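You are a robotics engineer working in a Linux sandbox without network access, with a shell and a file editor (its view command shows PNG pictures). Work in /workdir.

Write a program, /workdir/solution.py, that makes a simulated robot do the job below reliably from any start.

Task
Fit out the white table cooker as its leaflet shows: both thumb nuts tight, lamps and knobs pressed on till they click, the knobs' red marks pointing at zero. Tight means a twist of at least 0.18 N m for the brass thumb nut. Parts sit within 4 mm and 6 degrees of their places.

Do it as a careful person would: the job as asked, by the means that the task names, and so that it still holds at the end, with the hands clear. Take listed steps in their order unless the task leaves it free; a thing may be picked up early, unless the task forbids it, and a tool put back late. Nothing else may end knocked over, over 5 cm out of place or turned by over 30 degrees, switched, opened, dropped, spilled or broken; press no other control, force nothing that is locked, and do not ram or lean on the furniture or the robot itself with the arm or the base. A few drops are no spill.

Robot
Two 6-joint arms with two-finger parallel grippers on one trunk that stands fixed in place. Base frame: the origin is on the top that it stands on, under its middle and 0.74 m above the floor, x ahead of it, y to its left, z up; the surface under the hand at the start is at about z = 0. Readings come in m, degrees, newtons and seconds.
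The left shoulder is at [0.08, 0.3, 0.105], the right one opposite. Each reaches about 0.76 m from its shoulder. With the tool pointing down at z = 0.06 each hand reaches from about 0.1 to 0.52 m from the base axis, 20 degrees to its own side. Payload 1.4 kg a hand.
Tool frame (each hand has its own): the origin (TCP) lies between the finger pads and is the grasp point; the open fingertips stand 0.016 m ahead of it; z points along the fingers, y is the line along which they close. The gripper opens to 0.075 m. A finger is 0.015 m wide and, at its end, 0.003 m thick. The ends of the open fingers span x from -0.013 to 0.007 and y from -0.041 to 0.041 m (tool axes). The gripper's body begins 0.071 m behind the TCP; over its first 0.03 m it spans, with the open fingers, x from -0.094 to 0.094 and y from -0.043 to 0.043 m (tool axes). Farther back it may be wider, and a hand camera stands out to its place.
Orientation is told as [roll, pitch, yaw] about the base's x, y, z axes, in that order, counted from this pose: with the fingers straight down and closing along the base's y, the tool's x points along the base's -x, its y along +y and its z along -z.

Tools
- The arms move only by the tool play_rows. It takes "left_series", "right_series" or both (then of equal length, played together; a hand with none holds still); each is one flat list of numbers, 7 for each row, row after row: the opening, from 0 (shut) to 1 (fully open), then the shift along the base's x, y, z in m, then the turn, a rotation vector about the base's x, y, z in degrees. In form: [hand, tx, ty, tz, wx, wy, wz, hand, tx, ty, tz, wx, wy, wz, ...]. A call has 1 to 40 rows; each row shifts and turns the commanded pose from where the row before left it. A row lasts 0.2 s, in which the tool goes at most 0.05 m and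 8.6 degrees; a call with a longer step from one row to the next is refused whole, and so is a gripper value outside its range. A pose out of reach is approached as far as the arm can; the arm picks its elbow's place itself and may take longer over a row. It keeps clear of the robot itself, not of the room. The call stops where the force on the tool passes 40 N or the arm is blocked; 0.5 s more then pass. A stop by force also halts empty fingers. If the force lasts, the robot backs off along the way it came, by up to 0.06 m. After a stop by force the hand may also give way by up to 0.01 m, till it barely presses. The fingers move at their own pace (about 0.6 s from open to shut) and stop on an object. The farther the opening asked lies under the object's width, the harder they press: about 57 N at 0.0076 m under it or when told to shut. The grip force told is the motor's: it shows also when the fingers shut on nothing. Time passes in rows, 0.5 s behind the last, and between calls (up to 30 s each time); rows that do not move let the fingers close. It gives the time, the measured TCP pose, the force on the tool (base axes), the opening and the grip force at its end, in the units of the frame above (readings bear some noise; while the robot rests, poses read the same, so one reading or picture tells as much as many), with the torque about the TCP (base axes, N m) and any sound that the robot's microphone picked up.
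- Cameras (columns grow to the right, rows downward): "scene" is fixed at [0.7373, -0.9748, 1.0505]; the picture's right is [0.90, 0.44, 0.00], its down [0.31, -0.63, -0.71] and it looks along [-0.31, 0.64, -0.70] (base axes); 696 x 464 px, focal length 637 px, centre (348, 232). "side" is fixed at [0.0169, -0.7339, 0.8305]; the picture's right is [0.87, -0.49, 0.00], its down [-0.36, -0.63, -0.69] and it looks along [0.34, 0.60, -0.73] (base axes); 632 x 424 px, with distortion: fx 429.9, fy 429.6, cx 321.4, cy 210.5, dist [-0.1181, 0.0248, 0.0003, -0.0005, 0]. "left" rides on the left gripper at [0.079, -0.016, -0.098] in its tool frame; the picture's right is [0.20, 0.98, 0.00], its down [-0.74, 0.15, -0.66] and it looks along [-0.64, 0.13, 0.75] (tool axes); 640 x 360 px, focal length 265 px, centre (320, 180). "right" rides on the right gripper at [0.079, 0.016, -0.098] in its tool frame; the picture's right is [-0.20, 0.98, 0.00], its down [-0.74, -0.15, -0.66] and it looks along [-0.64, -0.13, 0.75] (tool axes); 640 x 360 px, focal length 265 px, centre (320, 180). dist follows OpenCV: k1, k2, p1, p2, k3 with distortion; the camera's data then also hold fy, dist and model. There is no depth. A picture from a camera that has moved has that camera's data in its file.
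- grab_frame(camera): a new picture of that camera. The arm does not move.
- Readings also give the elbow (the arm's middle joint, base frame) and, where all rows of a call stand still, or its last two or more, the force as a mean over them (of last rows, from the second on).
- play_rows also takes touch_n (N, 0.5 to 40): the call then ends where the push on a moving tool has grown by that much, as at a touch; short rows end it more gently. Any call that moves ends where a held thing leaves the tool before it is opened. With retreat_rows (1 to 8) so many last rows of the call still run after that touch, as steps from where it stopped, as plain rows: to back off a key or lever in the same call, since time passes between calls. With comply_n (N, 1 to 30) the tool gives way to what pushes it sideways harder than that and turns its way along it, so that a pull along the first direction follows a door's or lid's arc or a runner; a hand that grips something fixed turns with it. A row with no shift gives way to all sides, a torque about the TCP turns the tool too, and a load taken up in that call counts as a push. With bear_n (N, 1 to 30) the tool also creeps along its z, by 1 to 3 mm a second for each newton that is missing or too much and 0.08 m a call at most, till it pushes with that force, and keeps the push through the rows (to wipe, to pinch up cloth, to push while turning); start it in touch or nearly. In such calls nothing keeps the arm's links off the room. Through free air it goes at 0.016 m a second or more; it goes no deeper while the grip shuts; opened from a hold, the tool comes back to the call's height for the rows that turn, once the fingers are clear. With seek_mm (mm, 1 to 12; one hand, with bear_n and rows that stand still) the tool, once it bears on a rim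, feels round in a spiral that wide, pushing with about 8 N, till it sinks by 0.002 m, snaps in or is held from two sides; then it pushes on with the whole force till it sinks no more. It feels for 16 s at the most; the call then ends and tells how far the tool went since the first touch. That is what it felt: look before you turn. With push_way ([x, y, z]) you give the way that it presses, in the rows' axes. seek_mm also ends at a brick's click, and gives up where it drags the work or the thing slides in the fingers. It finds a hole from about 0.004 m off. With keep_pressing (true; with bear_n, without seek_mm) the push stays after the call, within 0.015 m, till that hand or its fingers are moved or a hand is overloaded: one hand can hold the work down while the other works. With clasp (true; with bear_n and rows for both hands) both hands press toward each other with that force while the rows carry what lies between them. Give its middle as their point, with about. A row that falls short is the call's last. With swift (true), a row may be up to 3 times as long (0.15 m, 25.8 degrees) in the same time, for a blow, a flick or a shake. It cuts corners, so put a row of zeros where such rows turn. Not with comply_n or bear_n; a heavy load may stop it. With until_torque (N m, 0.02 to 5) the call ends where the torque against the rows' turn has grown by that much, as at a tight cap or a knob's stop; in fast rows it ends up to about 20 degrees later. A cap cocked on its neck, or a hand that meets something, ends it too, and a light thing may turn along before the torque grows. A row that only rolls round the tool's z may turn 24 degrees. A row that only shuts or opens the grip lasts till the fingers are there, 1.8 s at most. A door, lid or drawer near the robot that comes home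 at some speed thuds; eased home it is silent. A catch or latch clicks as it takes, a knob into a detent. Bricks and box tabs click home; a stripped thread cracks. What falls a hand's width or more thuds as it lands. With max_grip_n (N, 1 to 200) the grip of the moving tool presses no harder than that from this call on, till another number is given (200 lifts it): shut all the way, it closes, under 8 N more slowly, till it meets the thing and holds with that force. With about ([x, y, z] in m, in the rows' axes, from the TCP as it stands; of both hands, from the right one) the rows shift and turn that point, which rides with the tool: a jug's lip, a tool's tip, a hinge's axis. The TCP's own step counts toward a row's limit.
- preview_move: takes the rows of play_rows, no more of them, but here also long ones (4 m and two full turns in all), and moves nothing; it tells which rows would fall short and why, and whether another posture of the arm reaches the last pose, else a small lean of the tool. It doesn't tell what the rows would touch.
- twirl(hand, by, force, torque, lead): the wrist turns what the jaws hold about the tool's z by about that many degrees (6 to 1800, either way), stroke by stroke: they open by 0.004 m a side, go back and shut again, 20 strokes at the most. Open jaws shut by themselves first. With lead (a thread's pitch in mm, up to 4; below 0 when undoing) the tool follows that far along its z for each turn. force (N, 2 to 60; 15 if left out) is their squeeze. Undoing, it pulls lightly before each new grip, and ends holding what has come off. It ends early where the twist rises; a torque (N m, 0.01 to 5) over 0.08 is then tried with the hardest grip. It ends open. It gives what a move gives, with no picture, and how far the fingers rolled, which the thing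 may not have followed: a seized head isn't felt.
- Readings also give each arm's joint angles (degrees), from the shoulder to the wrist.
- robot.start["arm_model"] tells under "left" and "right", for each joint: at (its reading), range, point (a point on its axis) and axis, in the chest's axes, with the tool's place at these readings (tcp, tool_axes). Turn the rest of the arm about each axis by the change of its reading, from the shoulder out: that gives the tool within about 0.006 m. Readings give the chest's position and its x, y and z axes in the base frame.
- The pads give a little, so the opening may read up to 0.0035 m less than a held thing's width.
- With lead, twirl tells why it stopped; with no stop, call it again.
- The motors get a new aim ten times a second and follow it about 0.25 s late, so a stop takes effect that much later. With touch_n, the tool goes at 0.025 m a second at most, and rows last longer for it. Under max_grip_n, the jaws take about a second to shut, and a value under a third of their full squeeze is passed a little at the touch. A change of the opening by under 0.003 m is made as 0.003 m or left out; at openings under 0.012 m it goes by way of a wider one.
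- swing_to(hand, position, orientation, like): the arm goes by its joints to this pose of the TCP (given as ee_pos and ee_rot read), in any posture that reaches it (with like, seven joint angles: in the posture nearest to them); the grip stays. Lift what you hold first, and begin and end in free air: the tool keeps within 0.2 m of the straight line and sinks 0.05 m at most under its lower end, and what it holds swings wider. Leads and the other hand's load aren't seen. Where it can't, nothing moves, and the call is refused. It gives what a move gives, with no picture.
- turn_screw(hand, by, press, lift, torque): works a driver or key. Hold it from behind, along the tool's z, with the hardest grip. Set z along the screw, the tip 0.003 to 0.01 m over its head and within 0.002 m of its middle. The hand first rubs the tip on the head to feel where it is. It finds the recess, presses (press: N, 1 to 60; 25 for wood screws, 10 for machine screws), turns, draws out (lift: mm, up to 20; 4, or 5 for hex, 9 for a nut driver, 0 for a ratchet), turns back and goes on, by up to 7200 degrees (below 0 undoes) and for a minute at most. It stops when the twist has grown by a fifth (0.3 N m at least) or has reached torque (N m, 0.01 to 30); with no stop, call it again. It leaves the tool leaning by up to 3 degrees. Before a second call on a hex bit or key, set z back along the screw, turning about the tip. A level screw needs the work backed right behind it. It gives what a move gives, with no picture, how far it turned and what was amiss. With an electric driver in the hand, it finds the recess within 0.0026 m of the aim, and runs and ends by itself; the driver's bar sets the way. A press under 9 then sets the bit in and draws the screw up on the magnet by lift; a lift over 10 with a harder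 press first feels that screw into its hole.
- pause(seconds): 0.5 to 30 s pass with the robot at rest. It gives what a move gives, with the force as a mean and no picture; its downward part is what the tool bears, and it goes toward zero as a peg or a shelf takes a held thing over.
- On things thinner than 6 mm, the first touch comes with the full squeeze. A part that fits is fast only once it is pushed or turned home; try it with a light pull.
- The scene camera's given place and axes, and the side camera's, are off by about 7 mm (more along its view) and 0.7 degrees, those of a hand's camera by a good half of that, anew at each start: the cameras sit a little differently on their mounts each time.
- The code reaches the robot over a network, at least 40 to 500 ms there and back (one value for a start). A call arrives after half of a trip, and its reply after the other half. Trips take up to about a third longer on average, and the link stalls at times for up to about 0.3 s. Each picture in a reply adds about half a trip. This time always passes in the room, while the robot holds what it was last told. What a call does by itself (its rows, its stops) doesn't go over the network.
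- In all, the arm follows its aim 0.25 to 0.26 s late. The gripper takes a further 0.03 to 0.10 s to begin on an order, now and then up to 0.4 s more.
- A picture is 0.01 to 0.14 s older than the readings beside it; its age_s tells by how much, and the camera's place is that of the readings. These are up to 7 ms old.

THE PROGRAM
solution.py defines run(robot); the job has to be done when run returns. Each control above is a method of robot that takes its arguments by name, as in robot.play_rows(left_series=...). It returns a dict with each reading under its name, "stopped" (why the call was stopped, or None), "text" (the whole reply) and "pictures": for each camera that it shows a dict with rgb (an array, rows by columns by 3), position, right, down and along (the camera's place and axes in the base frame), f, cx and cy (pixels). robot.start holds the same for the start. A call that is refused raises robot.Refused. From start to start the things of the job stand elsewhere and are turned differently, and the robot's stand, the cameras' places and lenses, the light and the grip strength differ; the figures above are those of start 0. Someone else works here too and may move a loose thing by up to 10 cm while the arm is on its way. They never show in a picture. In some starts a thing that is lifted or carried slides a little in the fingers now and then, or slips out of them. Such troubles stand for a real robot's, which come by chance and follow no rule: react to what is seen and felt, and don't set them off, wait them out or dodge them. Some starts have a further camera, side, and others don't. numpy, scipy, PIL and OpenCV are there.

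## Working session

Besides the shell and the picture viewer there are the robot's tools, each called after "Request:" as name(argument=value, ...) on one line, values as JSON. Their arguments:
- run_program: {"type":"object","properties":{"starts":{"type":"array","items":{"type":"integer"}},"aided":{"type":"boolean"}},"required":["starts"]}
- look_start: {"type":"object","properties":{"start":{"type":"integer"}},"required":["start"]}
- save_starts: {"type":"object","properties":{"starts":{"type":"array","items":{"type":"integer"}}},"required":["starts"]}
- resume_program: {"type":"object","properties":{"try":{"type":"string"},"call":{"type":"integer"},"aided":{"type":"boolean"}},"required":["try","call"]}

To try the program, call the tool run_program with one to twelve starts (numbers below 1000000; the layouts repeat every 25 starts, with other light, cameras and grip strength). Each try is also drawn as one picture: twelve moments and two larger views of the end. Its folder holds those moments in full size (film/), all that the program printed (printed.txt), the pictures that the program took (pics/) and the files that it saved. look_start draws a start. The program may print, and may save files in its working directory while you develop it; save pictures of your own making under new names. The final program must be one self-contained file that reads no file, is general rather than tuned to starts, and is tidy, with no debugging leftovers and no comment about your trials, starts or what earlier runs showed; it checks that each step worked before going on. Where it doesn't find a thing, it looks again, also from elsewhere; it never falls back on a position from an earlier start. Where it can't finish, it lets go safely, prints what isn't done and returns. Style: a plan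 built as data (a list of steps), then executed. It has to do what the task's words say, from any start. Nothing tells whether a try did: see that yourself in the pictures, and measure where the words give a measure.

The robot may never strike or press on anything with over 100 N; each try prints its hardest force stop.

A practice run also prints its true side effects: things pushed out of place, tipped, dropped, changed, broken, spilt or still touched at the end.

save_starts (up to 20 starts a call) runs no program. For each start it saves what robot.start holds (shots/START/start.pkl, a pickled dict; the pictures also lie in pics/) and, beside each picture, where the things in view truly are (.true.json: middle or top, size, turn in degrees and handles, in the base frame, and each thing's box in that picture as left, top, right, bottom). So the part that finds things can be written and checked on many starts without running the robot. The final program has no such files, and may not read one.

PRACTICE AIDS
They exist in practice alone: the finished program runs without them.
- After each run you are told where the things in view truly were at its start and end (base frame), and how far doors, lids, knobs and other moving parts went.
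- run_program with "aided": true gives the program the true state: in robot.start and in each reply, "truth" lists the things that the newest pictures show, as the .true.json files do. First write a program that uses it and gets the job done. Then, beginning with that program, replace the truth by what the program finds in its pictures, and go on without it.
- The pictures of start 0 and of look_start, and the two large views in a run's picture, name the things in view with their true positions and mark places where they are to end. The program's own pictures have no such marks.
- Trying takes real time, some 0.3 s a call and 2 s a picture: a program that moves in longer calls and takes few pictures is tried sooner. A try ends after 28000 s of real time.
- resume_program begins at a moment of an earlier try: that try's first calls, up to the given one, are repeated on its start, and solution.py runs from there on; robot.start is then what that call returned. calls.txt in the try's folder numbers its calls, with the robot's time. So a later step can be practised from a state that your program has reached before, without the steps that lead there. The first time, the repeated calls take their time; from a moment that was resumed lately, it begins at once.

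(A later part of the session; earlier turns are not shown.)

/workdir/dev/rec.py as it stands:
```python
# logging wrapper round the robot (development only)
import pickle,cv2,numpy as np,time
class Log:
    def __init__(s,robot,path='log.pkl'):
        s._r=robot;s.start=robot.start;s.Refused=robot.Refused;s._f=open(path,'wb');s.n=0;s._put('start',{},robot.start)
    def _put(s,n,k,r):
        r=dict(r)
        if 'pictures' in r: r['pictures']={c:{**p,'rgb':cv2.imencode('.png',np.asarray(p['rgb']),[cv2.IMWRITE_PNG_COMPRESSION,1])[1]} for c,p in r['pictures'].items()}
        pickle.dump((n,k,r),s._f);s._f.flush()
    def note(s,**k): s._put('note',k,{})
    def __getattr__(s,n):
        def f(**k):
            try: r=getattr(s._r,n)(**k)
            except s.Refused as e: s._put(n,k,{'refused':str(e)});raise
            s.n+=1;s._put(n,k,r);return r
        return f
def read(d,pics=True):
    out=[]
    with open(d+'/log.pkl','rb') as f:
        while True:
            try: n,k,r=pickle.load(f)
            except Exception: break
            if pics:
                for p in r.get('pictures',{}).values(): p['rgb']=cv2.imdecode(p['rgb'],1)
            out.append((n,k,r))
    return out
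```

```bash
cd /workdir; cat src/f_world.py src/h_survey.py
```

```text
# ------------------------------------------------------------------------------------------------
# What is known of the bench
# ------------------------------------------------------------------------------------------------

class Thing:
    def __init__(self, kind, pose):
        self.kind, self.pose = kind, pose
        self.slot, self.sure, self.failed_grasps = None, False, []

    @property
    def middle(self):
        return apply(self.pose, self.kind.shape.middle)

    def cast(self, eye, rays):
        return self.kind.shape.cast(apply(inv(self.pose), eye), rays @ self.pose[:3, :3])[:2]

    def met_by(self, eye, rays):
        """Indices of the rays that come near it."""
        to = self.middle - eye
        inside = to @ to - self.kind.shape.reach ** 2
        return np.arange(len(rays)) if inside < 0 else np.flatnonzero(rays @ to > math.sqrt(inside))


def cast_at(things, eye, rays):
    """Distance and paint of what each ray meets among these things."""
    depth, paint = np.full(len(rays), FAR), np.full(len(rays), PAINT["room"])
    for thing in things:
        k = thing.met_by(eye, rays)
        if len(k):
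            distance, colour = thing.cast(eye, rays[k])
            nearer = distance < depth[k]
            depth[k[nearer]], paint[k[nearer]] = distance[nearer], colour[nearer]
    return depth, paint


def among(things):
    """The surroundings, as Fit takes them."""
    return lambda view, rays: cast_at(things, view.eye, rays)


class Terrain:
    """Heights of things on a grid of millimetres, plain and with margins."""

    CORNER, CELLS = np.array([-0.1, -0.72]), np.array([760, 1440])

    def __init__(self, things):
        self.top = np.full(self.CELLS, -0.3, np.float32)
        solids = [(apply(thing.pose, np.vstack([s.low, s.high])), min if s.hollow else max)
                  for thing in things for s in thing.kind.shape.solids]
        for corners, level in sorted(solids, key=lambda solid: solid[0][:, 2].max()):
            outline = cv2.convexHull(np.round((corners[:, 1::-1] - self.CORNER[::-1]) / MM * 8).astype(np.int32))
            cv2.fillConvexPoly(self.top, outline, float(level(corners[:, 2])), cv2.LINE_8, 3)
        self.near = cv2.dilate(self.top, np.ones((3, 3), np.uint8))
        self.wide = cv2.dilate(self.near, disc(4))
        self.cruise = np.maximum(self.wide, 40 * MM)
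        self.under = cv2.erode(self.top, np.ones((9, 9), np.uint8))
        self.firm = np.maximum(cv2.dilate(self.under, np.ones((9, 9), np.uint8)), 0)

    def cell(self, X):
        at = np.nan_to_num((X[..., :2] - self.CORNER) / MM + 0.5).astype(int).clip(0, self.CELLS - 1)
        return at[..., 0], at[..., 1]

    def height(self, X):
        return self.top[self.cell(X)]

    def ground(self, X):
        """Height of what would bear a thing there: pegs and thin walls do not count."""
        return self.firm[self.cell(X)]

    def float_of(self, kind, poses):
        """How far a thing would drop from each of these poses."""
        X = kind.feet @ np.swapaxes(poses[:, :3, :3], 1, 2) + poses[:, None, :3, 3]
        return (X[..., 2] - self.ground(X)).min(1)


def grid(centre, half, step, z=0.0):
    """Points over a rectangle, as an array of rows and columns."""
    axes = [np.linspace(c - h, c + h, int(2 * h / step) + 1) for c, h in zip(centre, half)]
    return np.stack(np.meshgrid(*axes, [z], indexing="ij"), -1)[:, :, 0]


def disc(radius):
    return cv2.getStructuringElement(cv2.MORPH_ELLIPSE, (2 * radius + 1,) * 2)


class Scene:
    """A view, and what the known things would show in it."""

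    STEP = 3

    def __init__(self, view, things):
        self.view = view
        tone = ((tones(view.image * view.arm.white) - TONE_LOW) / TONE_STEP).astype(int).clip(0, TONE_COUNT - 1)
        self.tone = np.ravel_multi_index(np.moveaxis(tone, -1, 0), TONE_COUNT).astype(np.int32)
        columns, rows = (np.arange(self.STEP // 2, n + self.STEP // 2, self.STEP) for n in view.size)
        self.rays = view.rays(np.stack(np.meshgrid(columns, rows), -1).astype(float)).reshape(-1, 3)
        self.grid = len(rows), len(columns)
        self.depth, self.paint = cast_at(things, view.eye, self.rays)

    def add(self, thing):
        depth, paint = cast_at([thing], self.view.eye, self.rays)
        nearer = depth < self.depth + 2 * MM
        self.depth[nearer], self.paint[nearer] = depth[nearer], paint[nearer]

    def look_up(self, X):
        """For points: whether they would show, the tone seen there and its likelihood without them."""
        view = self.view
        uv = np.round(view.project(X)).astype(int)
        u, v = uv[..., 0].clip(0, view.size[0] - 1), uv[..., 1].clip(0, view.size[1] - 1)
        cell = v // self.STEP * self.grid[1] + u // self.STEP
        sight = X - view.eye
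        shown = (u == uv[..., 0]) & (v == uv[..., 1]) & ~view.blocked[v, u]
        shown &= np.einsum("...c,...c", sight, sight) < (self.depth[cell] + 4 * MM) ** 2
        tone = self.tone[v, u]
        return shown, tone, LIKELY[self.paint[cell], tone]


def evidence(kind, poses, scenes, marks=False):
    """For an array of poses: how much better the thing, or its marks, explain the pictures; and its area in them."""
    points, normals, paints, areas = kind.marks if marks else kind.skin
    R = np.swapaxes(poses[:, :3, :3], 1, 2)
    X, N = points @ R + poses[:, None, :3, 3], normals @ R
    gain, area = np.zeros(len(poses)), np.zeros(len(poses))
    for scene in scenes:
        shown, tone, without = scene.look_up(X)
        if marks:
            without = LIKELY[kind.plain[:, None, None], tone].max(0) - 2
        facing = np.einsum("pnc,pc->pn", N, unit(scene.view.eye - X.mean(1))).clip(0) * areas * shown
        gain += np.sum(facing * (LIKELY[paints, tone] - without).clip(-6, 6), 1)
        area += facing.sum(1)
    return gain, area


def best_views(views, point, count, reach=0.0):
    """The views that show a point most closely."""
    shown = [v for v in views if (point - v.eye) @ v.frame[:3, 2] > 0.03 and norm(point - v.eye) < 0.4
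             and (v.shows(v.project(point), 8) or reach > 0.05 and v.inside(v.project(point), -100))]
    return sorted(shown, key=lambda v: norm(point - v.eye))[:count]


def guess_pose(kind, up, centre, radius, scenes, terrain, rng, yaw=math.pi, lift=0.0, uneven=False):
    """The likeliest resting pose near a place, on the terrain or at a given height, by ever closer random tries."""
    count = int(np.clip((1 if kind.spins and abs(up[2]) > 0.99 else 3) * 250 * radius / kind.shape.reach, 150, 1500))
    rolls = kind.is_round and not kind.spins and abs(up[2]) < 0.9
    limits = np.array([radius, radius, yaw, math.pi * rolls, 0, 0, 0])
    tries = np.r_[centre[:2], np.zeros(5)] + rng.uniform(-1, 1, (count, 7)) * limits
    spread = limits * [0.25, 0.25, 0.1, 0.1, 0, 0, 0]
    if uneven and lift:
        spread[4:] = 2 * DEG, 2 * DEG, 6 * MM
    elif uneven:
        spread[4:6] = 8 * DEG
        tries[:, 4:6] = rng.normal(0, 14 * DEG, (count, 2))
    for round_ in range(7 if uneven else 4):
        poses = kind.resting(up, tries[:, 2], tries[:, 3])
        middle = poses[:, :3, :3] @ kind.shape.middle + poses[:, :3, 3]
        poses[:, :3, :3] = about_axis(0, tries[:, 4]) @ about_axis(1, tries[:, 5]) @ poses[:, :3, :3]
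        middle += np.c_[tries[:, :2], tries[:, 6] + (lift or terrain.ground(tries))]
        poses[:, :3, 3] = middle - poses[:, :3, :3] @ kind.shape.middle
        if uneven and not lift:
            poses[:, 2, 3] -= terrain.float_of(kind, poses) + 0.5 * MM
        gain = evidence(kind, poses, scenes)[0]
        order = np.argsort(-gain)[:max(12 >> round_, 3)]
        kept = tries[order]
        noise = rng.normal(size=(70, 7)) * spread * (0.75 if uneven else 0.5) ** round_
        tries = np.vstack([kept, np.resize(kept, (70, 7)) + noise])
    return gain[order[0]], poses[order[0]]


def firm_in(anchor, T, shift_sd, turn_sd):
    """Information matrix that holds T within these deviations, as measured at and along another frame."""
    lever = np.eye(6)
    lever[:3, 3:] = np.cross(np.eye(3), anchor[:3, 3] - T[:3, 3]).T
    lever = np.kron(np.eye(2), anchor[:3, :3].T) @ lever
    return lever.T @ stiffness(shift_sd, turn_sd) @ lever


def firm_at(kind, T, shift_sd, turn_sd):
    return firm_in(shift(*apply(T, kind.shape.middle)), T, shift_sd, turn_sd)


def laid_down(kind, T, terrain):
    """The resting pose next to T, how far T is turned and lifted from it, and whether the ground there is even."""
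    up = T[2, :3]
    ups = [S[:3, :3] @ u for S in kind.same for u in kind.ups]
    if kind.is_round:
        ups = [np.r_[unit(up[:2] + 1e-9) * norm(u[:2]), u[2]] for u in ups]
    rest = max(ups, key=lambda u: u @ up)
    middle = apply(T, kind.shape.middle)
    R = swing(T[:3, :3] @ rest, EZ) @ T[:3, :3]
    level = frame(R, middle - R @ kind.shape.middle)
    corners = apply(level, kind.shape.corners)
    drop = corners[:, 2].min() - terrain.ground(middle)
    return shift(z=-drop) @ level, angle_between(rest, up), drop, np.ptp(terrain.near[terrain.cell(corners)].clip(0)) < MM


def pin_down(kind, T, scenes, things, terrain):
    """Fits a thing's edges freely, and again at rest if it turns out to be so. Also tells how plausible that is."""
    around, views = among(things), [scene.view for scene in scenes]
    firmness = firm_at(kind, T, [4 * MM, 4 * MM, 2.5 * MM], [6 * DEG, 6 * DEG, 10 * DEG])
    fit = Fit(kind.shape, T, views, firmness, (8, 5, 3) if kind.shape.reach > 0.05 else (4, 3, 2), around)
    if len(kind.alike):
        poses = fit.pose @ kind.alike
        T = poses[evidence(kind, poses, scenes, marks=True)[0].argmax()]
        firmness = firm_at(kind, T, [4 * MM, 4 * MM, 2.5 * MM], [6 * DEG, 6 * DEG, 10 * DEG])
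        fit = Fit(kind.shape, T, views, firmness, (5, 3, 2) if kind.shape.reach > 0.05 else (3, 2, 2), around)
    level, tilt, drop, even = laid_down(kind, fit.pose, terrain)
    if kind is not PANEL and (even or tilt < 14 * DEG) and abs(drop) < 4 * MM:
        firmness = firm_at(kind, level, [3 * MM, 3 * MM, 0.15 * MM], [0.1 * DEG, 0.1 * DEG, 8 * DEG])
        at_rest = Fit(kind.shape, level, views, firmness, (3, 2), around)
        if at_rest.support > fit.support - (0.2 if even else 0.1):
            return at_rest, 1.0
    corners = apply(fit.pose, kind.shape.corners)
    sunk = (terrain.under[terrain.cell(corners)] - corners[:, 2]).max()
    afloat = (corners[:, 2] - terrain.wide[terrain.cell(corners)]).min() * (kind is not PANEL)
    return fit, (0.8 if even else 0.95) / (1 + (max(sunk - MM, afloat - MM, 0) / (4 * MM)) ** 2)


def borne_out(kind, fit, scenes):
    """How much a fitted thing explains of the pictures; 0 if they do not bear it out."""
    gain, area = (value[0] for value in evidence(kind, fit.pose[None], scenes))
    if TRACE > 1: print("   try", kind.name, (apply(fit.pose, kind.shape.middle) / MM).round(), fit.pose[2, :3].round(2), "gain %.0f mean %.2f support %.2f count %.0f" % (gain * 1e6, gain / (area + 1e-9), fit.support, fit.count))
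    return gain * (0.6 + fit.support) if fit.support > 0.35 and gain > 0.8 * area and fit.count > 20 else 0.0


def marks_belie(kind, T, scene):
    """Whether a thing's marks plainly show that it is turned otherwise than its outline lets it seem."""
    if not len(kind.alike):
        return False
    gain, area = evidence(kind, T @ np.vstack([np.eye(4)[None], kind.alike]), [scene], marks=True)
    if TRACE: trace("marks", kind.name, "own %.0f/%.0f best %.0f/%.0f" % (gain[0] * 1e6, area[0] * 1e6, gain.max() * 1e6, area[gain.argmax()] * 1e6))
    return gain.max() > 3 * area[gain.argmax()] and gain[0] < min(0, gain.max() - (8 * MM) ** 2)


def mark_angle(view, T):
    """By how much the red mark on a knob's top is turned from where frame T has it; None if it does not show."""
    angle = 0.0
    for _ in range(3):
        spots = grid((-9 * MM, 0), (5 * MM, 4.5 * MM), 0.3 * MM, KNOB.height)
        uv = view.project(apply(T @ turn(EZ, angle), spots))
        redness = view.colours(uv) @ [1, -0.5, -0.5]
        redness = (redness - np.median(redness) - 0.3 * np.ptp(redness, axis=1, keepdims=True)).clip(0)
        clear = view.shows(uv).all(1) & (redness.max(1) > 12)
        if clear.mean() < 0.7:
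            return None
        middles = np.sum(redness * spots[..., 1], 1)[clear] / redness.sum(1)[clear]
        angle += math.atan(np.polyfit(spots[clear, 0, 0], middles, 1)[0])
    return angle


def track(kind, T, firmness, scene, things):
    """Follows a thing in one picture from where it is believed to be; None if it is not there."""
    rng = np.random.default_rng(0)
    root = np.linalg.cholesky(np.linalg.inv(firmness))
    tries = rng.normal(0, 1.5, (300, 6))
    for round_ in range(4):
        steps = tries @ root.T
        poses = np.tile(T, (len(tries), 1, 1))
        poses[:, :3, :3] = Rotation.from_rotvec(steps[:, 3:]).as_matrix() @ T[:3, :3]
        poses[:, :3, 3] += steps[:, :3]
        gain = sum(evidence(kind, poses, [scene], marks)[0] for marks in {False, kind is KNOB})
        order = np.argsort(np.sum(tries ** 2, 1) / 2 - gain / (4 * MM) ** 2)[:6]
        tries = np.vstack([tries[order], np.resize(tries[order], (90, 6)) + rng.normal(0, 0.6 ** (round_ + 1), (90, 6))])
    reaches = (8, 5, 3, 2) if kind.shape.reach > 0.05 else (4, 3, 2)
    fits = [Fit(kind.shape, start, [scene.view], firmness, reaches, among(things), T) for start in (T, poses[order[0]])]
    for fit in fits:
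        gain, area = evidence(kind, fit.pose[None], [scene])
        fit.likeness, step = gain[0] / (area[0] + 1e-9), gap(fit.pose, T)
        fit.merit = fit.support + 0.1 * fit.likeness - 0.01 * step @ firmness @ step
    fit = max(fits, key=lambda fit: fit.merit)
    if TRACE: trace("track", kind.name, "sup %.2f/%.2f n %.0f mean %.1f merit %.2f" % (fits[0].support, fits[1].support, fit.count, fit.likeness, fit.merit), "moved", mmdeg(gap(fit.pose, T)), show(scene.view, [Thing(kind, fit.pose)]))
    return fit if fit.support > 0.25 and fit.likeness > 0.2 or fit.support > 0.7 and fit.count > 40 else None


def identify(kinds, spot, scenes, things, terrain, rng, believed=None):
    """The thing of one of these kinds that the pictures show at a spot, or None."""
    guesses = []
    for kind in kinds:
        near = [scenes[view] for view in best_views(scenes, spot, 4, kind.shape.reach)]
        reach = kind.shape.reach
        step = reach < 0.05 and np.ptp(terrain.ground(grid(spot[:2], (reach, reach), reach / 4))) > 3 * MM
        for up, uneven in itertools.product(kind.ups, {False, step}):
            lift = 24 * MM * (kind is PANEL)
            guesses.append((*guess_pose(kind, up, spot, 0.75 * reach, near, terrain, rng, math.pi, lift, uneven), kind))
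    guesses.sort(key=lambda guess: -guess[0])
    if believed is not None:
        guesses.insert(0, (max(guesses[0][0], 1e-9), believed, kinds[0]))
    best, best_merit = None, 0.0
    for gain, T, kind in guesses[:6]:
        if gain <= 0 or gain < 0.6 * guesses[0][0]:
            break
        count = 8 if kind.shape.reach > 0.05 else 5
        close = [scenes[view] for view in best_views(scenes, apply(T, kind.shape.middle), count, kind.shape.reach)]
        fit, plausible = pin_down(kind, T, close, things, terrain)
        merit = plausible * borne_out(kind, fit, [scenes[view] for view in best_views(scenes, spot, 4, kind.shape.reach)])
        if merit > best_merit:
            best, best_merit = Thing(kind, fit.pose), merit
            best.support = fit.support
            if TRACE: best.mean = np.divide(*evidence(kind, fit.pose[None], close))[0]
    return best


def strangeness(paints, spots, scenes):
    """For each paint and spot: how much better that paint there explains the pictures than the known things do."""
    total, count = np.zeros((len(paints),) + spots.shape[:-1]), np.zeros(spots.shape[:-1])
    for scene in scenes:
        shown, tone, without = scene.look_up(spots)
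        distance = np.sum((spots[shown] - scene.view.eye) ** 2, -1)
        total[:, shown] += 0.05 / distance * (LIKELY[paints[:, None], tone[shown]] - without[shown]).clip(-4, 4)
        count[shown] += 0.05 / distance
    return total / (count + 0.7)


def search(wanted, views, things, centre, half):
    """Finds things of the wanted kinds where the pictures show something that is not yet explained."""
    rng = np.random.default_rng(len(views))
    terrain = Terrain(things)
    scenes = {view: Scene(view, things) for view in views}
    wanted, things, found = list(wanted), list(things), []
    floor = grid(centre, half, 3 * MM)
    on_bench = (np.abs(ndimage.maximum_filter(terrain.height(floor), 3)) < 0.08) & (floor[..., 0] > 0.115)
    floor[..., 2] = terrain.ground(floor)
    spots = np.stack([floor + [0, 0, 7 * MM], floor + [0, 0, 21 * MM]])
    for big in (True, False):
        tried, misses, by_paint = ~on_bench, 0, None
        while misses < (4 if big else 12):
            kinds = [kind for kind in dict.fromkeys(wanted) if (kind.shape.reach > 0.05) == big]
            if not kinds:
                break
            if by_paint is None:
                paints = np.unique(np.concatenate([kind.skin[2] for kind in kinds]))
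                by_paint = strangeness(paints, spots, scenes.values())
            strange = by_paint.max(0)
            strength = ndimage.uniform_filter(strange, (1, 15, 15) if big else (1, 3, 3))
            wide, close = (ndimage.uniform_filter(strange.clip(0), (1, n, n), mode="nearest") for n in (31, 19))
            sprawl = (1.6 * wide - 0.6 * close) * (not big)
            peak = np.unravel_index(np.argmax((strength - 2 * sprawl) * ~tried), strength.shape)
            if strength[peak] < 0.5 or tried[peak[1:]]:
                break
            window = ndimage.uniform_filter(by_paint[:, peak[0]], (1, 3, 3))[(slice(None), *peak[1:])]
            likely = [kind for kind in kinds if window[np.isin(paints, kind.skin[2])].max() > 0.4 * strength[peak]]
            thing = identify(likely, spots[peak], scenes, things, terrain, rng)
            distance = np.linalg.norm(floor - floor[peak[1:]], axis=-1)
            tried |= distance < (40 if big else 9) * MM
            if TRACE > 1: print("peak", (spots[peak] / MM).round(), round(strength[peak], 1), thing and thing.kind.name)
            if thing:
                wanted.remove(thing.kind)
                things.append(thing)
                found.append(thing)
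                by_paint = None
                for scene in scenes.values():
                    scene.add(thing)
            else:
                misses += 1
                tried |= distance < 12 * MM * sprawl[peak]
    return found


# ------------------------------------------------------------------------------------------------
# Getting to know the arms and the bench
# ------------------------------------------------------------------------------------------------

class Calibration:
    """Learns an arm's errors from its camera's views of the pan and of its own fingers."""

    def __init__(self, arm):
        self.arm, self.sightings, self.mounts = arm, {}, {}

    def balance_on_fingers(self, view):
        core = cv2.erode(view.gripper.astype(np.uint8), disc(10)) > 0
        white = 1 / np.maximum(view.image[core].mean(0), 1)
        self.arm.white = (white / white.mean()).astype(np.float32)

    def balance_on_pan(self, pan):
        floor = apply(pan, grid((0, 0), (0.12, 0.18), 0.01, 8 * MM).reshape(-1, 3))
        seen = np.vstack([view.colours(uv[view.shows(uv)]) for view in self.sightings for uv in [view.project(floor)]])
        self.arm.white = (self.arm.white * COLOUR[PAINT["floor"]] / np.median(seen, 0)).astype(np.float32)

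    def find_pan(self, view, centre):
        """The pan's frame as this view shows it before any calibration, or None."""
        self.balance_on_fingers(view)
        scene, rng = Scene(view, []), np.random.default_rng(0)
        firmness = stiffness(15 * MM, 4 * DEG)
        best = None
        for attempt in range(30):
            if attempt % 10 == 0:
                guess = guess_pose(PAN, EZ, centre, 0.12, [scene], None, rng, 0.35, 5 * MM, True)[1]
            start = moved(guess, rng.normal(0, 1, 6) * np.repeat([5 * MM, 1.5 * DEG], 3) * (attempt % 10 > 0))
            fit = Fit(PAN.shape, start, [view], firmness, (16, 12, 8, 5, 3, 2, 2))
            if fit.count > 150 and (best is None or fit.support > best.support):
                best = fit
            if best and best.support > 0.72:
                break
        if TRACE: trace("find_pan", attempt, best and (round(best.support, 2), round(best.count), best.pose[:3, 3]))
        return best.pose if best and best.support > 0.6 else None

    def add(self, view, pan, seen_at=None):
        """Takes in a view if it shows enough of the pan; seen_at is where the pan was found in it."""
        view.refresh()
        slopes = self.arm.camera_slopes(view.q, view.way)[1]
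        doubt = slopes @ self.arm.doubt @ slopes.T + np.linalg.inv(stiffness(0.5 * MM, 0.15 * DEG))
        blur = view.focal * (math.sqrt(np.trace(doubt[:3, :3])) / 0.15 + math.sqrt(np.trace(doubt[3:, 3:])))
        guess = np.zeros(6)
        if seen_at is not None:
            guess, blur = gap(pan @ inv(seen_at) @ view.frame, view.frame), 4
        rng = np.random.default_rng(0)
        for attempt in range(20 if blur > 8 else 3):
            reaches = [r for r in (20, 16, 12, 8, 5, 3, 2, 2) if r < max(1.5 * blur, 5.5) + 5 * attempt]
            seen, information, fit = sighting(view, PAN.shape, pan, doubt, reaches, guess)
            if fit.count < 60:
                break
            if fit.support > 0.65:
                self.sightings[view] = view.q, view.way, seen, information
                self.arm.calibrate(self.sightings.values(), self.mounts.values())
                break
            guess = rng.multivariate_normal(np.zeros(6), 0.4 * doubt)
        if TRACE and fit.count > 60 and fit.support < 0.65: print("  sighting", attempt, round(blur), round(fit.count), round(fit.support, 2))

    def add_fingers(self, view):
        """Ties the camera to the fingers, where they stand out against what lies behind them."""
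        view.refresh()
        solids = gripper_solids(self.arm.side, view.width)
        fingers = Shape(solids[1:4] + solids[7:10])
        axes = np.kron(np.eye(2), view.tool[:3, :3])
        doubt = axes @ self.arm.doubt[Arm.MOUNT, Arm.MOUNT] @ axes.T + np.linalg.inv(stiffness(0.3 * MM, 0.1 * DEG))
        seen, information, fit = sighting(view, fingers, view.tool, doubt, (6, 4, 3, 2), around=among([]), masked=False)
        if TRACE > 1: print("  fingers", round(view.width, 3), round(fit.count), round(fit.support, 2), (gap(inv(view.tool) @ seen, self.arm.mount) / ([MM] * 3 + [DEG] * 3)).round(2))
        if fit.support > 0.3:
            self.mounts[view] = inv(view.tool) @ seen, axes.T @ information @ axes / 25

    def finish(self, views, pan):
        self.balance_on_pan(pan)
        for view in views:
            self.add(view, pan)
        for view in list(self.sightings)[:6]:
            self.add_fingers(view)
        self.arm.calibrate(self.sightings.values(), self.mounts.values())
        for view in views:
            view.refresh()


def find_front_edge(views, pan):
    """The bench, from how far beyond the pan its wood reaches."""
    spots = apply(pan, grid((0.35, 0), (0.2, 0.45), 4 * MM))
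    woody = np.zeros(len(spots))
    for view in views:
        uv = view.project(spots)
        shown = view.shows(uv) & (np.abs((spots - pan[:3, 3]) @ pan[:3, 1]) > 0.21)
        woody += np.sum(shown * np.sign(tones(view.colours(uv))[..., 1] - 0.2), 1)
    guess = shift(spots[np.cumsum(woody).argmax(), spots.shape[1] // 2, 0], pan[1, 3])
    firmness = stiffness([20 * MM, 0.1 * MM, 0.1 * MM], [0.01 * DEG, 0.01 * DEG, 3 * DEG])
    return Fit(BENCH.shape, guess, views, firmness, (24, 16, 8, 4, 3), among([Thing(PAN, pan)])).pose


def find_board(kind, views, things, centre):
    """A board's frame near a place, from where the wood gets lighter across its outline; or None."""
    long, wide, top = kind.shape.solids[0].high.max(0)
    span, step = 40, 2 * MM
    spots = grid(centre, np.array([long, wide]) + (span + 12) * step, step, top)
    slopes = []
    for view in views:
        uv = view.project(spots)
        tone = tones(view.colours(uv))
        woody = ndimage.minimum_filter(view.shows(uv) & (tone[..., 1] > 0.15), 3)
        slopes.append(np.stack(np.gradient(tone[..., 0]), -1).clip(-0.1, 0.1) * woody[..., None])
    slope = np.sum(slopes, 0) / (np.count_nonzero(slopes, 0) + 1)
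    along = np.linspace(-1, 1, 50)
    outline = np.vstack([np.c_[np.roll([along * 0 + s, along], k, 0).T * [long, wide], np.tile(-s * np.eye(2)[k], (50, 1))]
                         for k in (0, 1) for s in (1, -1)])
    guesses = []
    for yaw in np.arange(-10, 10.1, 0.5) * DEG:
        R = about_axis(2, yaw)[:2, :2]
        cells = np.round(outline[:, :2] @ R.T / step + np.array(slope.shape[:2]) / 2 - span).astype(int).clip(0)
        score = sum(slope[i:i + 2 * span, j:j + 2 * span] @ inward for (i, j), inward in
                    zip(np.minimum(cells, np.array(slope.shape[:2]) - 2 * span), outline[:, 2:] @ R.T))
        at = centre[:2] + (np.array(np.unravel_index(score.argmax(), score.shape)) - span) * step
        guesses.append((score.max(), shift(*at) @ turn(EZ, yaw)))
    guess = max(guesses, key=lambda g: g[0])[1]
    firmness = stiffness([3 * MM, 3 * MM, 0.1 * MM], [0.02 * DEG, 0.02 * DEG, DEG])
    fit = Fit(kind.shape, guess, views, firmness, (6, 4, 3, 2), among(things))
    if TRACE: trace("board", kind.name, round(fit.support, 2), guess[:3, 3], fit.pose[:3, 3], round(yaw_of(fit.pose) / DEG, 1))
    return fit.pose if fit.support > 0.3 else None
```

```bash
cd /workdir; cat dev/t.sh; cat dev/drive.py; for s in 101 104 105; do echo "#### $s"; grep -E "=====|TROUBLE" runs/022_start$s/trace.txt | cut -c1-140 | tail -32; done
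```

```text
# t.sh run-glob from-step [lines] [extra exclusion]: filtered trace
f=$(ls -d /workdir/runs/$1 | tail -1)/trace.txt
awk -v s="===== $2 " 'index($0,s){p=1} p' $f | grep -v "${4:-pan sup\|in hand}" | head -${3:-40} | cut -c1-${W:-210}
# development driver: runs the job with tracing and checkpoints. cfg in dev/cfg.json:
# {"resume": "runs/x/ck_N.pkl", "steps": {start: [plan indices]}, "until": n, "cap": sim seconds}
from lib import *
import lib,traceback
from rec import Log
class Cap(BaseException): pass
def run(robot):
    cfg=json.load(open('/workdir/dev/cfg.json'));lib.TRACE=True;robot=Log(robot);DEV.robot=robot;DEV.out=open('trace.txt','w');t0=time.time()
    now=lambda: max(h.reply['t'] for h in job.hands)
    def checkpoint(job,step,n):
        i=PLAN.index(step)
        if n==1: pickle.dump((job,robot.n),open('ck_%02d.pkl'%i,'wb'))
        trace('=====',i,describe(step),'try',n,'t %.0f real %.0f'%(now(),time.time()-t0))
        if now()>cfg.get('cap',1e9) or os.path.exists('/workdir/dev/STOP'): raise Cap
    Job.checkpoint=checkpoint
    start=os.getcwd().split('start')[-1]
    plan=[PLAN[i] for i in cfg.get('steps',{}).get(start,range(cfg.get('until',len(PLAN))))]
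    try:
        if cfg.get('resume'):
            job,robot.n=pickle.load(open('/workdir/'+cfg['resume'],'rb'))
            for h in job.hands: h.robot=robot
        else:
            job=Job(robot);job.survey()
            pickle.dump(([(th.kind.name,th.pose) for th in job.things if th.kind not in PARTS+[REST]],job.views,[]),open('survey.pkl','wb'));del job.views
        try: job.execute(plan)
        except Cap: print('CAPPED')
        pickle.dump((job,robot.n),open('ck_end.pkl','wb'))
        if cfg.get('extra'): exec(open('/workdir/'+cfg['extra']).read(),{**lib.__dict__,'job':job,'robot':robot})
        job.leave()
        print('open',[PLAN.index(s) for s in job.open_steps(plan)])
    except Exception: traceback.print_exc(file=sys.stdout)
    trace('===== end')
    print('calls',robot.n,'sim %.0f real %.0f cpu %.0f'%(now(),time.time()-t0,time.process_time()))
#### 101
 684 ===== 13 fit control panel try 1 t 1314 real 2606
 700 ===== 14 fit right thumb nut try 1 t 1340 real 2648
 738 ===== 15 run down right thumb nut try 1 t 1417 real 2773
 781 ===== 16 tighten right thumb nut try 1 t 1623 real 3201
 807 ===== 17 fit left thumb nut try 1 t 1660 real 3276
 824 ===== 18 run down left thumb nut try 1 t 1683 real 3310
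 867 ===== 19 tighten left thumb nut try 1 t 1869 real 3649
 893 ===== 20 fit orange lamp try 1 t 1908 real 3728
 920 TROUBLE the fingers do not get down round the orange lamp 
 920 ===== 20 fit orange lamp try 2 t 1962 real 3791
 970 TROUBLE the part cannot be held as its place needs 
 970 ===== 20 fit orange lamp try 3 t 2039 real 3896
1014 TROUBLE the part cannot be held as its place needs 
1014 ===== 20 fit orange lamp try 4 t 2098 real 3975
1058 TROUBLE the part cannot be held as its place needs 
1058 ===== 20 fit orange lamp try 5 t 2155 real 4050
1102 TROUBLE the part cannot be held as its place needs 
1102 ===== 20 fit orange lamp try 6 t 2213 real 4126
1146 TROUBLE the part cannot be held as its place needs 
1146 ===== 20 fit orange lamp try 7 t 2271 real 4206
1190 TROUBLE the part cannot be held as its place needs 
1190 ===== 20 fit orange lamp try 8 t 2328 real 4285
1234 TROUBLE the part cannot be held as its place needs 
1234 ===== 20 fit orange lamp try 9 t 2382 real 4360
1278 TROUBLE the part cannot be held as its place needs 
1278 ===== 20 fit orange lamp try 10 t 2435 real 4435
1322 TROUBLE the part cannot be held as its place needs 
1322 ===== 20 fit orange lamp try 11 t 2490 real 4512
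1366 TROUBLE the part cannot be held as its place needs 
1366 ===== 20 fit orange lamp try 12 t 2544 real 4587
1410 TROUBLE the part cannot be held as its place needs 
1411 ===== end
#### 104
 567 ===== 15 run down right thumb nut try 1 t 1054 real 2227
 610 ===== 16 tighten right thumb nut try 1 t 1246 real 2578
 630 ===== 17 fit left thumb nut try 1 t 1274 real 2628
 647 ===== 18 run down left thumb nut try 1 t 1301 real 2669
 690 ===== 19 tighten left thumb nut try 1 t 1497 real 3084
 710 ===== 20 fit orange lamp try 1 t 1529 real 3135
 726 ===== 21 press orange lamp try 1 t 1563 real 3175
 739 ===== 22 fit red lamp try 1 t 1594 real 3242
 768 TROUBLE the red lamp does not sit in its place 
 768 ===== 22 fit red lamp try 2 t 1654 real 3318
 814 TROUBLE the part cannot be held as its place needs 
 814 ===== 22 fit red lamp try 3 t 1727 real 3417
 858 TROUBLE the part cannot be held as its place needs 
 858 ===== 22 fit red lamp try 4 t 1782 real 3497
 902 TROUBLE the part cannot be held as its place needs 
 902 ===== 22 fit red lamp try 5 t 1835 real 3577
 946 TROUBLE the part cannot be held as its place needs 
 946 ===== 22 fit red lamp try 6 t 1890 real 3657
 990 TROUBLE the part cannot be held as its place needs 
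 990 ===== 22 fit red lamp try 7 t 1946 real 3745
1036 TROUBLE the part cannot be held as its place needs 
1036 ===== 22 fit red lamp try 8 t 2002 real 3833
1082 TROUBLE the part cannot be held as its place needs 
1082 ===== 22 fit red lamp try 9 t 2060 real 3922
1130 TROUBLE the part cannot be held as its place needs 
1130 ===== 22 fit red lamp try 10 t 2122 real 4001
1174 TROUBLE the part cannot be held as its place needs 
1174 ===== 22 fit red lamp try 11 t 2180 real 4081
1218 TROUBLE the part cannot be held as its place needs 
1218 ===== 22 fit red lamp try 12 t 2238 real 4158
1262 TROUBLE the part cannot be held as its place needs 
1263 ===== end
#### 105
 341 ===== 13 fit control panel try 1 t 648 real 1615
 369 ===== 14 fit right thumb nut try 1 t 691 real 1665
 427 ===== 15 run down right thumb nut try 1 t 808 real 1820
 470 ===== 16 tighten right thumb nut try 1 t 1010 real 2212
 492 ===== 17 fit left thumb nut try 1 t 1039 real 2269
 509 ===== 18 run down left thumb nut try 1 t 1064 real 2310
 552 ===== 19 tighten left thumb nut try 1 t 1256 real 2661
 571 ===== 20 fit orange lamp try 1 t 1283 real 2710
 586 TROUBLE the fingers do not get down round the orange lamp 
 586 ===== 20 fit orange lamp try 2 t 1317 real 2743
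 638 TROUBLE the part cannot be held as its place needs 
 638 ===== 20 fit orange lamp try 3 t 1394 real 2865
 682 TROUBLE the part cannot be held as its place needs 
 682 ===== 20 fit orange lamp try 4 t 1448 real 2952
 726 TROUBLE the part cannot be held as its place needs 
 726 ===== 20 fit orange lamp try 5 t 1502 real 3038
 770 TROUBLE the part cannot be held as its place needs 
 770 ===== 20 fit orange lamp try 6 t 1555 real 3114
 816 TROUBLE the part cannot be held as its place needs 
 816 ===== 20 fit orange lamp try 7 t 1623 real 3204
 860 TROUBLE the part cannot be held as its place needs 
 860 ===== 20 fit orange lamp try 8 t 1677 real 3282
 904 TROUBLE the part cannot be held as its place needs 
 904 ===== 20 fit orange lamp try 9 t 1742 real 3366
 948 TROUBLE the part cannot be held as its place needs 
 948 ===== 20 fit orange lamp try 10 t 1795 real 3442
 992 TROUBLE the part cannot be held as its place needs 
 992 ===== 20 fit orange lamp try 11 t 1866 real 3533
1038 TROUBLE the part cannot be held as its place needs 
1038 ===== 20 fit orange lamp try 12 t 1927 real 3616
1082 TROUBLE the part cannot be held as its place needs 
1083 ===== end
```

```bash
cd /workdir; W=190 sh dev/t.sh 022_start104 22 90 "pan sup"
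```

```text
 739 ===== 22 fit red lamp try 1 t 1594 real 3242
 739 plan red lamp ['0.86 right', '-9.00 left'] tilt 21
 742 track red lamp sup 0.76/0.80 n 37 mean 3.6 merit 1.16 moved [0.7 1.2 -0.0 | -0.0 0.0 -1.9] #156
 743 grip off [-0.5 1.3 -0.6 | 0.4 -0.0 0.0]
 744 width 14.8 of 15.0 force 26 [-1.4 1.8 1.0 | 0.0 -0.1 0.3]
 746 track red lamp sup 0.68/0.65 n 22 mean 2.9 merit 0.92 moved [1.0 -2.1 0.4 | -0.3 -0.0 -0.0] #157
 746 in hand 1 [2.3 0.1 0.5 | -0.2 0.3 -0.0]
 746 goal quality 0.91
 748 track red lamp sup 0.60/0.59 n 23 mean 0.0 merit 0.59 moved [1.3 -0.0 0.0 | -0.4 -1.2 1.3] #158
 748 track red lamp sup 0.61/0.50 n 24 mean -0.2 merit 0.59 moved [-0.1 0.1 -0.8 | 0.3 0.3 -0.3] #159
 748 track red lamp sup 0.87/0.41 n 25 mean 0.5 merit 0.90 moved [-1.1 0.7 -8.3 | 0.2 0.4 0.9] #160
 748 in hand 6 [-4.3 -0.3 7.2 | 0.4 -0.5 -0.8]
 750 dab 0 hover [0.9 1.4 8.2] aim [0. 0.] landed [ 1.2 -1.7 -7.7] [-0.6  0.3  0.1] [0.0, -0.5, -0.2]
 752 track red lamp sup 0.85/0.37 n 16 mean -0.4 merit 0.81 moved [0.0 0.2 -0.0 | 0.2 -0.2 -0.4] #161
 752 track red lamp sup 0.84/0.49 n 16 mean -0.4 merit 0.80 moved [0.2 0.1 0.0 | 0.2 -0.6 -0.5] #162
 752 track red lamp sup 0.85/0.51 n 20 mean 3.1 merit 0.81 moved [3.1 -1.3 1.1 | 0.8 4.0 -0.0] #163
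 752 seen [1.0 -0.5 5.0 | 0.2 -0.3 0.2] high 5.1 early 6 IN
 755 track red lamp sup 0.28/0.26 n 22 mean -0.7 merit 0.20 moved [-0.1 0.1 0.1 | -0.0 0.0 0.0] #164
 755 CHECK red lamp None
 762 track red lamp sup 0.08/0.09 n 59 mean -2.0 merit -0.12 moved [-0.2 -0.1 -0.5 | 0.0 -0.0 -0.1] #165
 762 CHECK red lamp None
 762 track red lamp sup 0.10/0.06 n 48 mean -2.1 merit -0.11 moved [0.4 -0.0 1.1 | 0.0 0.0 -0.0] #166
 762 CHECK red lamp None
 762 track red lamp sup 0.12/0.13 n 47 mean -1.7 merit -0.05 moved [-0.4 0.7 -1.1 | -0.0 -0.0 -0.1] #167
 762 CHECK red lamp None
 768 inspect red lamp (np.float64(0.36), '[-0.4 3.7 13.2 | -6.9 -77.9 -3.7]', array([ 0.98 , -0.034,  0.196])) ['#168', '#169', '#170']
 768 TROUBLE the red lamp does not sit in its place 
 768 ===== 22 fit red lamp try 2 t 1654 real 3318
 768 plan red lamp ['0.28 right', '0.28 left', '0.44 right', '0.59 left'] tilt 4
 770 track red lamp sup 0.69/0.68 n 88 mean 1.9 merit 0.88 moved [-1.2 0.1 -0.1 | -0.0 0.0 -2.7] #171
 771 grip off [0.3 -0.7 1.3 | 0.2 -0.1 -0.5]
 772 width 14.6 of 15.0 force 26 [0.3 -1.0 1.0 | 0.3 -0.1 -0.4]
 774 track red lamp sup 0.92/0.95 n 31 mean 3.0 merit 1.24 moved [0.2 -1.4 -0.6 | 0.6 2.2 -3.5] #172
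 774 in hand 1 [-0.4 -1.3 0.6 | -0.0 2.4 3.5]
 774 goal quality -11.34
 774 stopover 1.0 [0.424 0.325 0.012]
 779 track red lamp sup 0.78/0.77 n 85 mean 2.7 merit 1.03 moved [-0.6 0.6 -0.1 | 0.0 0.0 6.2] #173
 779 plan red lamp ['-9.00 right', '0.28 left', '0.42 left'] tilt 4
 781 track red lamp sup 0.91/0.90 n 69 mean 3.4 merit 1.24 moved [0.1 -0.3 -0.0 | -0.0 -0.0 1.1] #174
 782 grip off [1.2 0.5 -0.7 | 0.2 0.4 0.1]
 783 width 14.8 of 15.0 force 27 [1.2 0.3 1.8 | -0.1 0.4 -0.2]
 785 track red lamp sup 0.80/0.81 n 44 mean 2.8 merit 1.09 moved [-0.1 -0.9 -0.5 | 0.5 0.3 -0.8] #175
 785 in hand 1 [0.8 0.4 0.6 | -0.2 -0.6 0.8]
 785 goal quality -11.44
 785 stopover 1.0 [0.355 0.354 0.012]
 790 track red lamp sup 0.27/0.87 n 70 mean 3.4 merit 1.20 moved [-2.4 2.6 -0.0 | 0.0 0.0 1.3] #176
 790 plan red lamp ['-9.00 right', '-9.00 left', '0.42 left'] tilt 4
 792 track red lamp sup 0.86/0.90 n 71 mean 3.5 merit 1.24 moved [1.0 -2.1 -0.0 | 0.0 0.0 -0.3] #177
 793 grip off [2.1 1.7 0.1 | 0.0 0.4 -0.5]
 795 grip off [-0.2 0.8 0.1 | -0.0 -0.4 0.0]
 796 width 14.8 of 15.0 force 26 [0.1 0.4 1.7 | 0.2 -0.2 0.2]
 798 track red lamp sup 0.83/0.83 n 46 mean 2.7 merit 1.10 moved [0.6 -0.2 -0.2 | -0.1 -0.2 -0.9] #178
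 798 in hand 1 [-0.5 0.4 0.1 | -0.2 -0.2 0.9]
 798 goal quality -11.5
 798 stopover 1.0 [0.355 0.354 0.012]
 803 track red lamp sup 0.86/0.86 n 78 mean 3.4 merit 1.19 moved [-1.4 1.4 -0.1 | 0.0 0.0 1.0] #179
 803 plan red lamp ['-9.00 right', '-9.00 left', '0.42 left'] tilt 4
 805 track red lamp sup 0.87/0.89 n 76 mean 3.5 merit 1.24 moved [1.4 0.2 -0.0 | 0.0 0.0 -0.2] #180
 806 grip off [-0.6 -0.6 -0.9 | 0.0 -0.3 0.3]
 807 width 14.6 of 15.0 force 30 [-1.3 -0.9 1.1 | 0.2 -0.2 0.5]
 809 track red lamp sup 0.83/0.83 n 50 mean 2.5 merit 1.07 moved [1.4 -1.5 0.3 | 0.2 -0.0 -0.9] #181
 809 in hand 1 [-2.0 0.5 -0.4 | -0.2 0.1 0.9]
 809 goal quality -11.52
 809 stopover 1.0 [0.355 0.354 0.012]
 814 track red lamp sup 0.84/0.88 n 71 mean 3.4 merit 1.22 moved [-1.9 0.3 -0.0 | 0.0 0.0 0.7] #182
 814 TROUBLE the part cannot be held as its place needs 
 814 ===== 22 fit red lamp try 3 t 1727 real 3417
 814 plan red lamp ['-9.00 right', '-9.00 left', '0.42 left'] tilt 4
 816 track red lamp sup 0.85/0.90 n 72 mean 3.6 merit 1.26 moved [1.2 -0.2 -0.0 | 0.0 0.0 -0.4] #183
 817 grip off [0.3 -0.6 -0.3 | -0.1 -0.0 -0.2]
 818 width 14.8 of 15.0 force 26 [-0.0 -0.5 1.1 | 0.1 0.1 -0.1]
 820 track red lamp sup 0.81/0.83 n 47 mean 2.7 merit 1.09 moved [0.7 -0.6 0.3 | 0.6 0.2 -0.5] #184
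 820 in hand 1 [-0.9 0.3 -0.4 | -0.2 0.7 0.5]
 820 goal quality -11.54
 820 stopover 1.0 [0.355 0.354 0.012]
 825 track red lamp sup 0.84/0.88 n 70 mean 3.5 merit 1.23 moved [-2.0 0.4 -0.0 | 0.0 0.0 0.5] #185
 825 plan red lamp ['-9.00 right', '-9.00 left', '0.42 left'] tilt 4
 827 track red lamp sup 0.86/0.86 n 80 mean 3.5 merit 1.20 moved [1.2 1.0 -0.0 | 0.0 0.0 0.1] #186
 828 grip off [0.4 -0.2 0.2 | 0.2 -0.0 -0.2]
 829 width 14.8 of 15.0 force 31 [0.4 -0.8 1.3 | 0.2 0.1 -0.1]
 831 track red lamp sup 0.81/0.81 n 44 mean 2.6 merit 1.07 moved [0.7 -0.2 0.2 | 0.5 0.1 -1.0] #187
 831 in hand 1 [-0.5 0.5 -0.2 | -0.2 0.5 1.0]
 831 goal quality -11.53
 831 stopover 1.0 [0.355 0.354 0.012]
 836 track red lamp sup 0.32/0.85 n 73 mean 3.4 merit 1.18 moved [-2.1 2.1 -0.0 | -0.0 0.0 0.9] #188
 836 plan red lamp ['-9.00 right', '-9.00 left', '0.42 left'] tilt 4
 838 track red lamp sup 0.89/0.91 n 70 mean 3.6 merit 1.27 moved [1.8 -0.5 -0.0 | 0.0 0.0 -0.4] #189
 839 grip off [-0.0 0.5 0.2 | 0.0 -0.0 0.1]
 840 width 14.8 of 15.0 force 30 [-0.1 0.2 1.8 | 0.2 0.2 0.1]
 842 track red lamp sup 0.80/0.81 n 50 mean 2.5 merit 1.05 moved [1.3 -0.9 0.6 | 0.3 0.2 -1.5] #190
```

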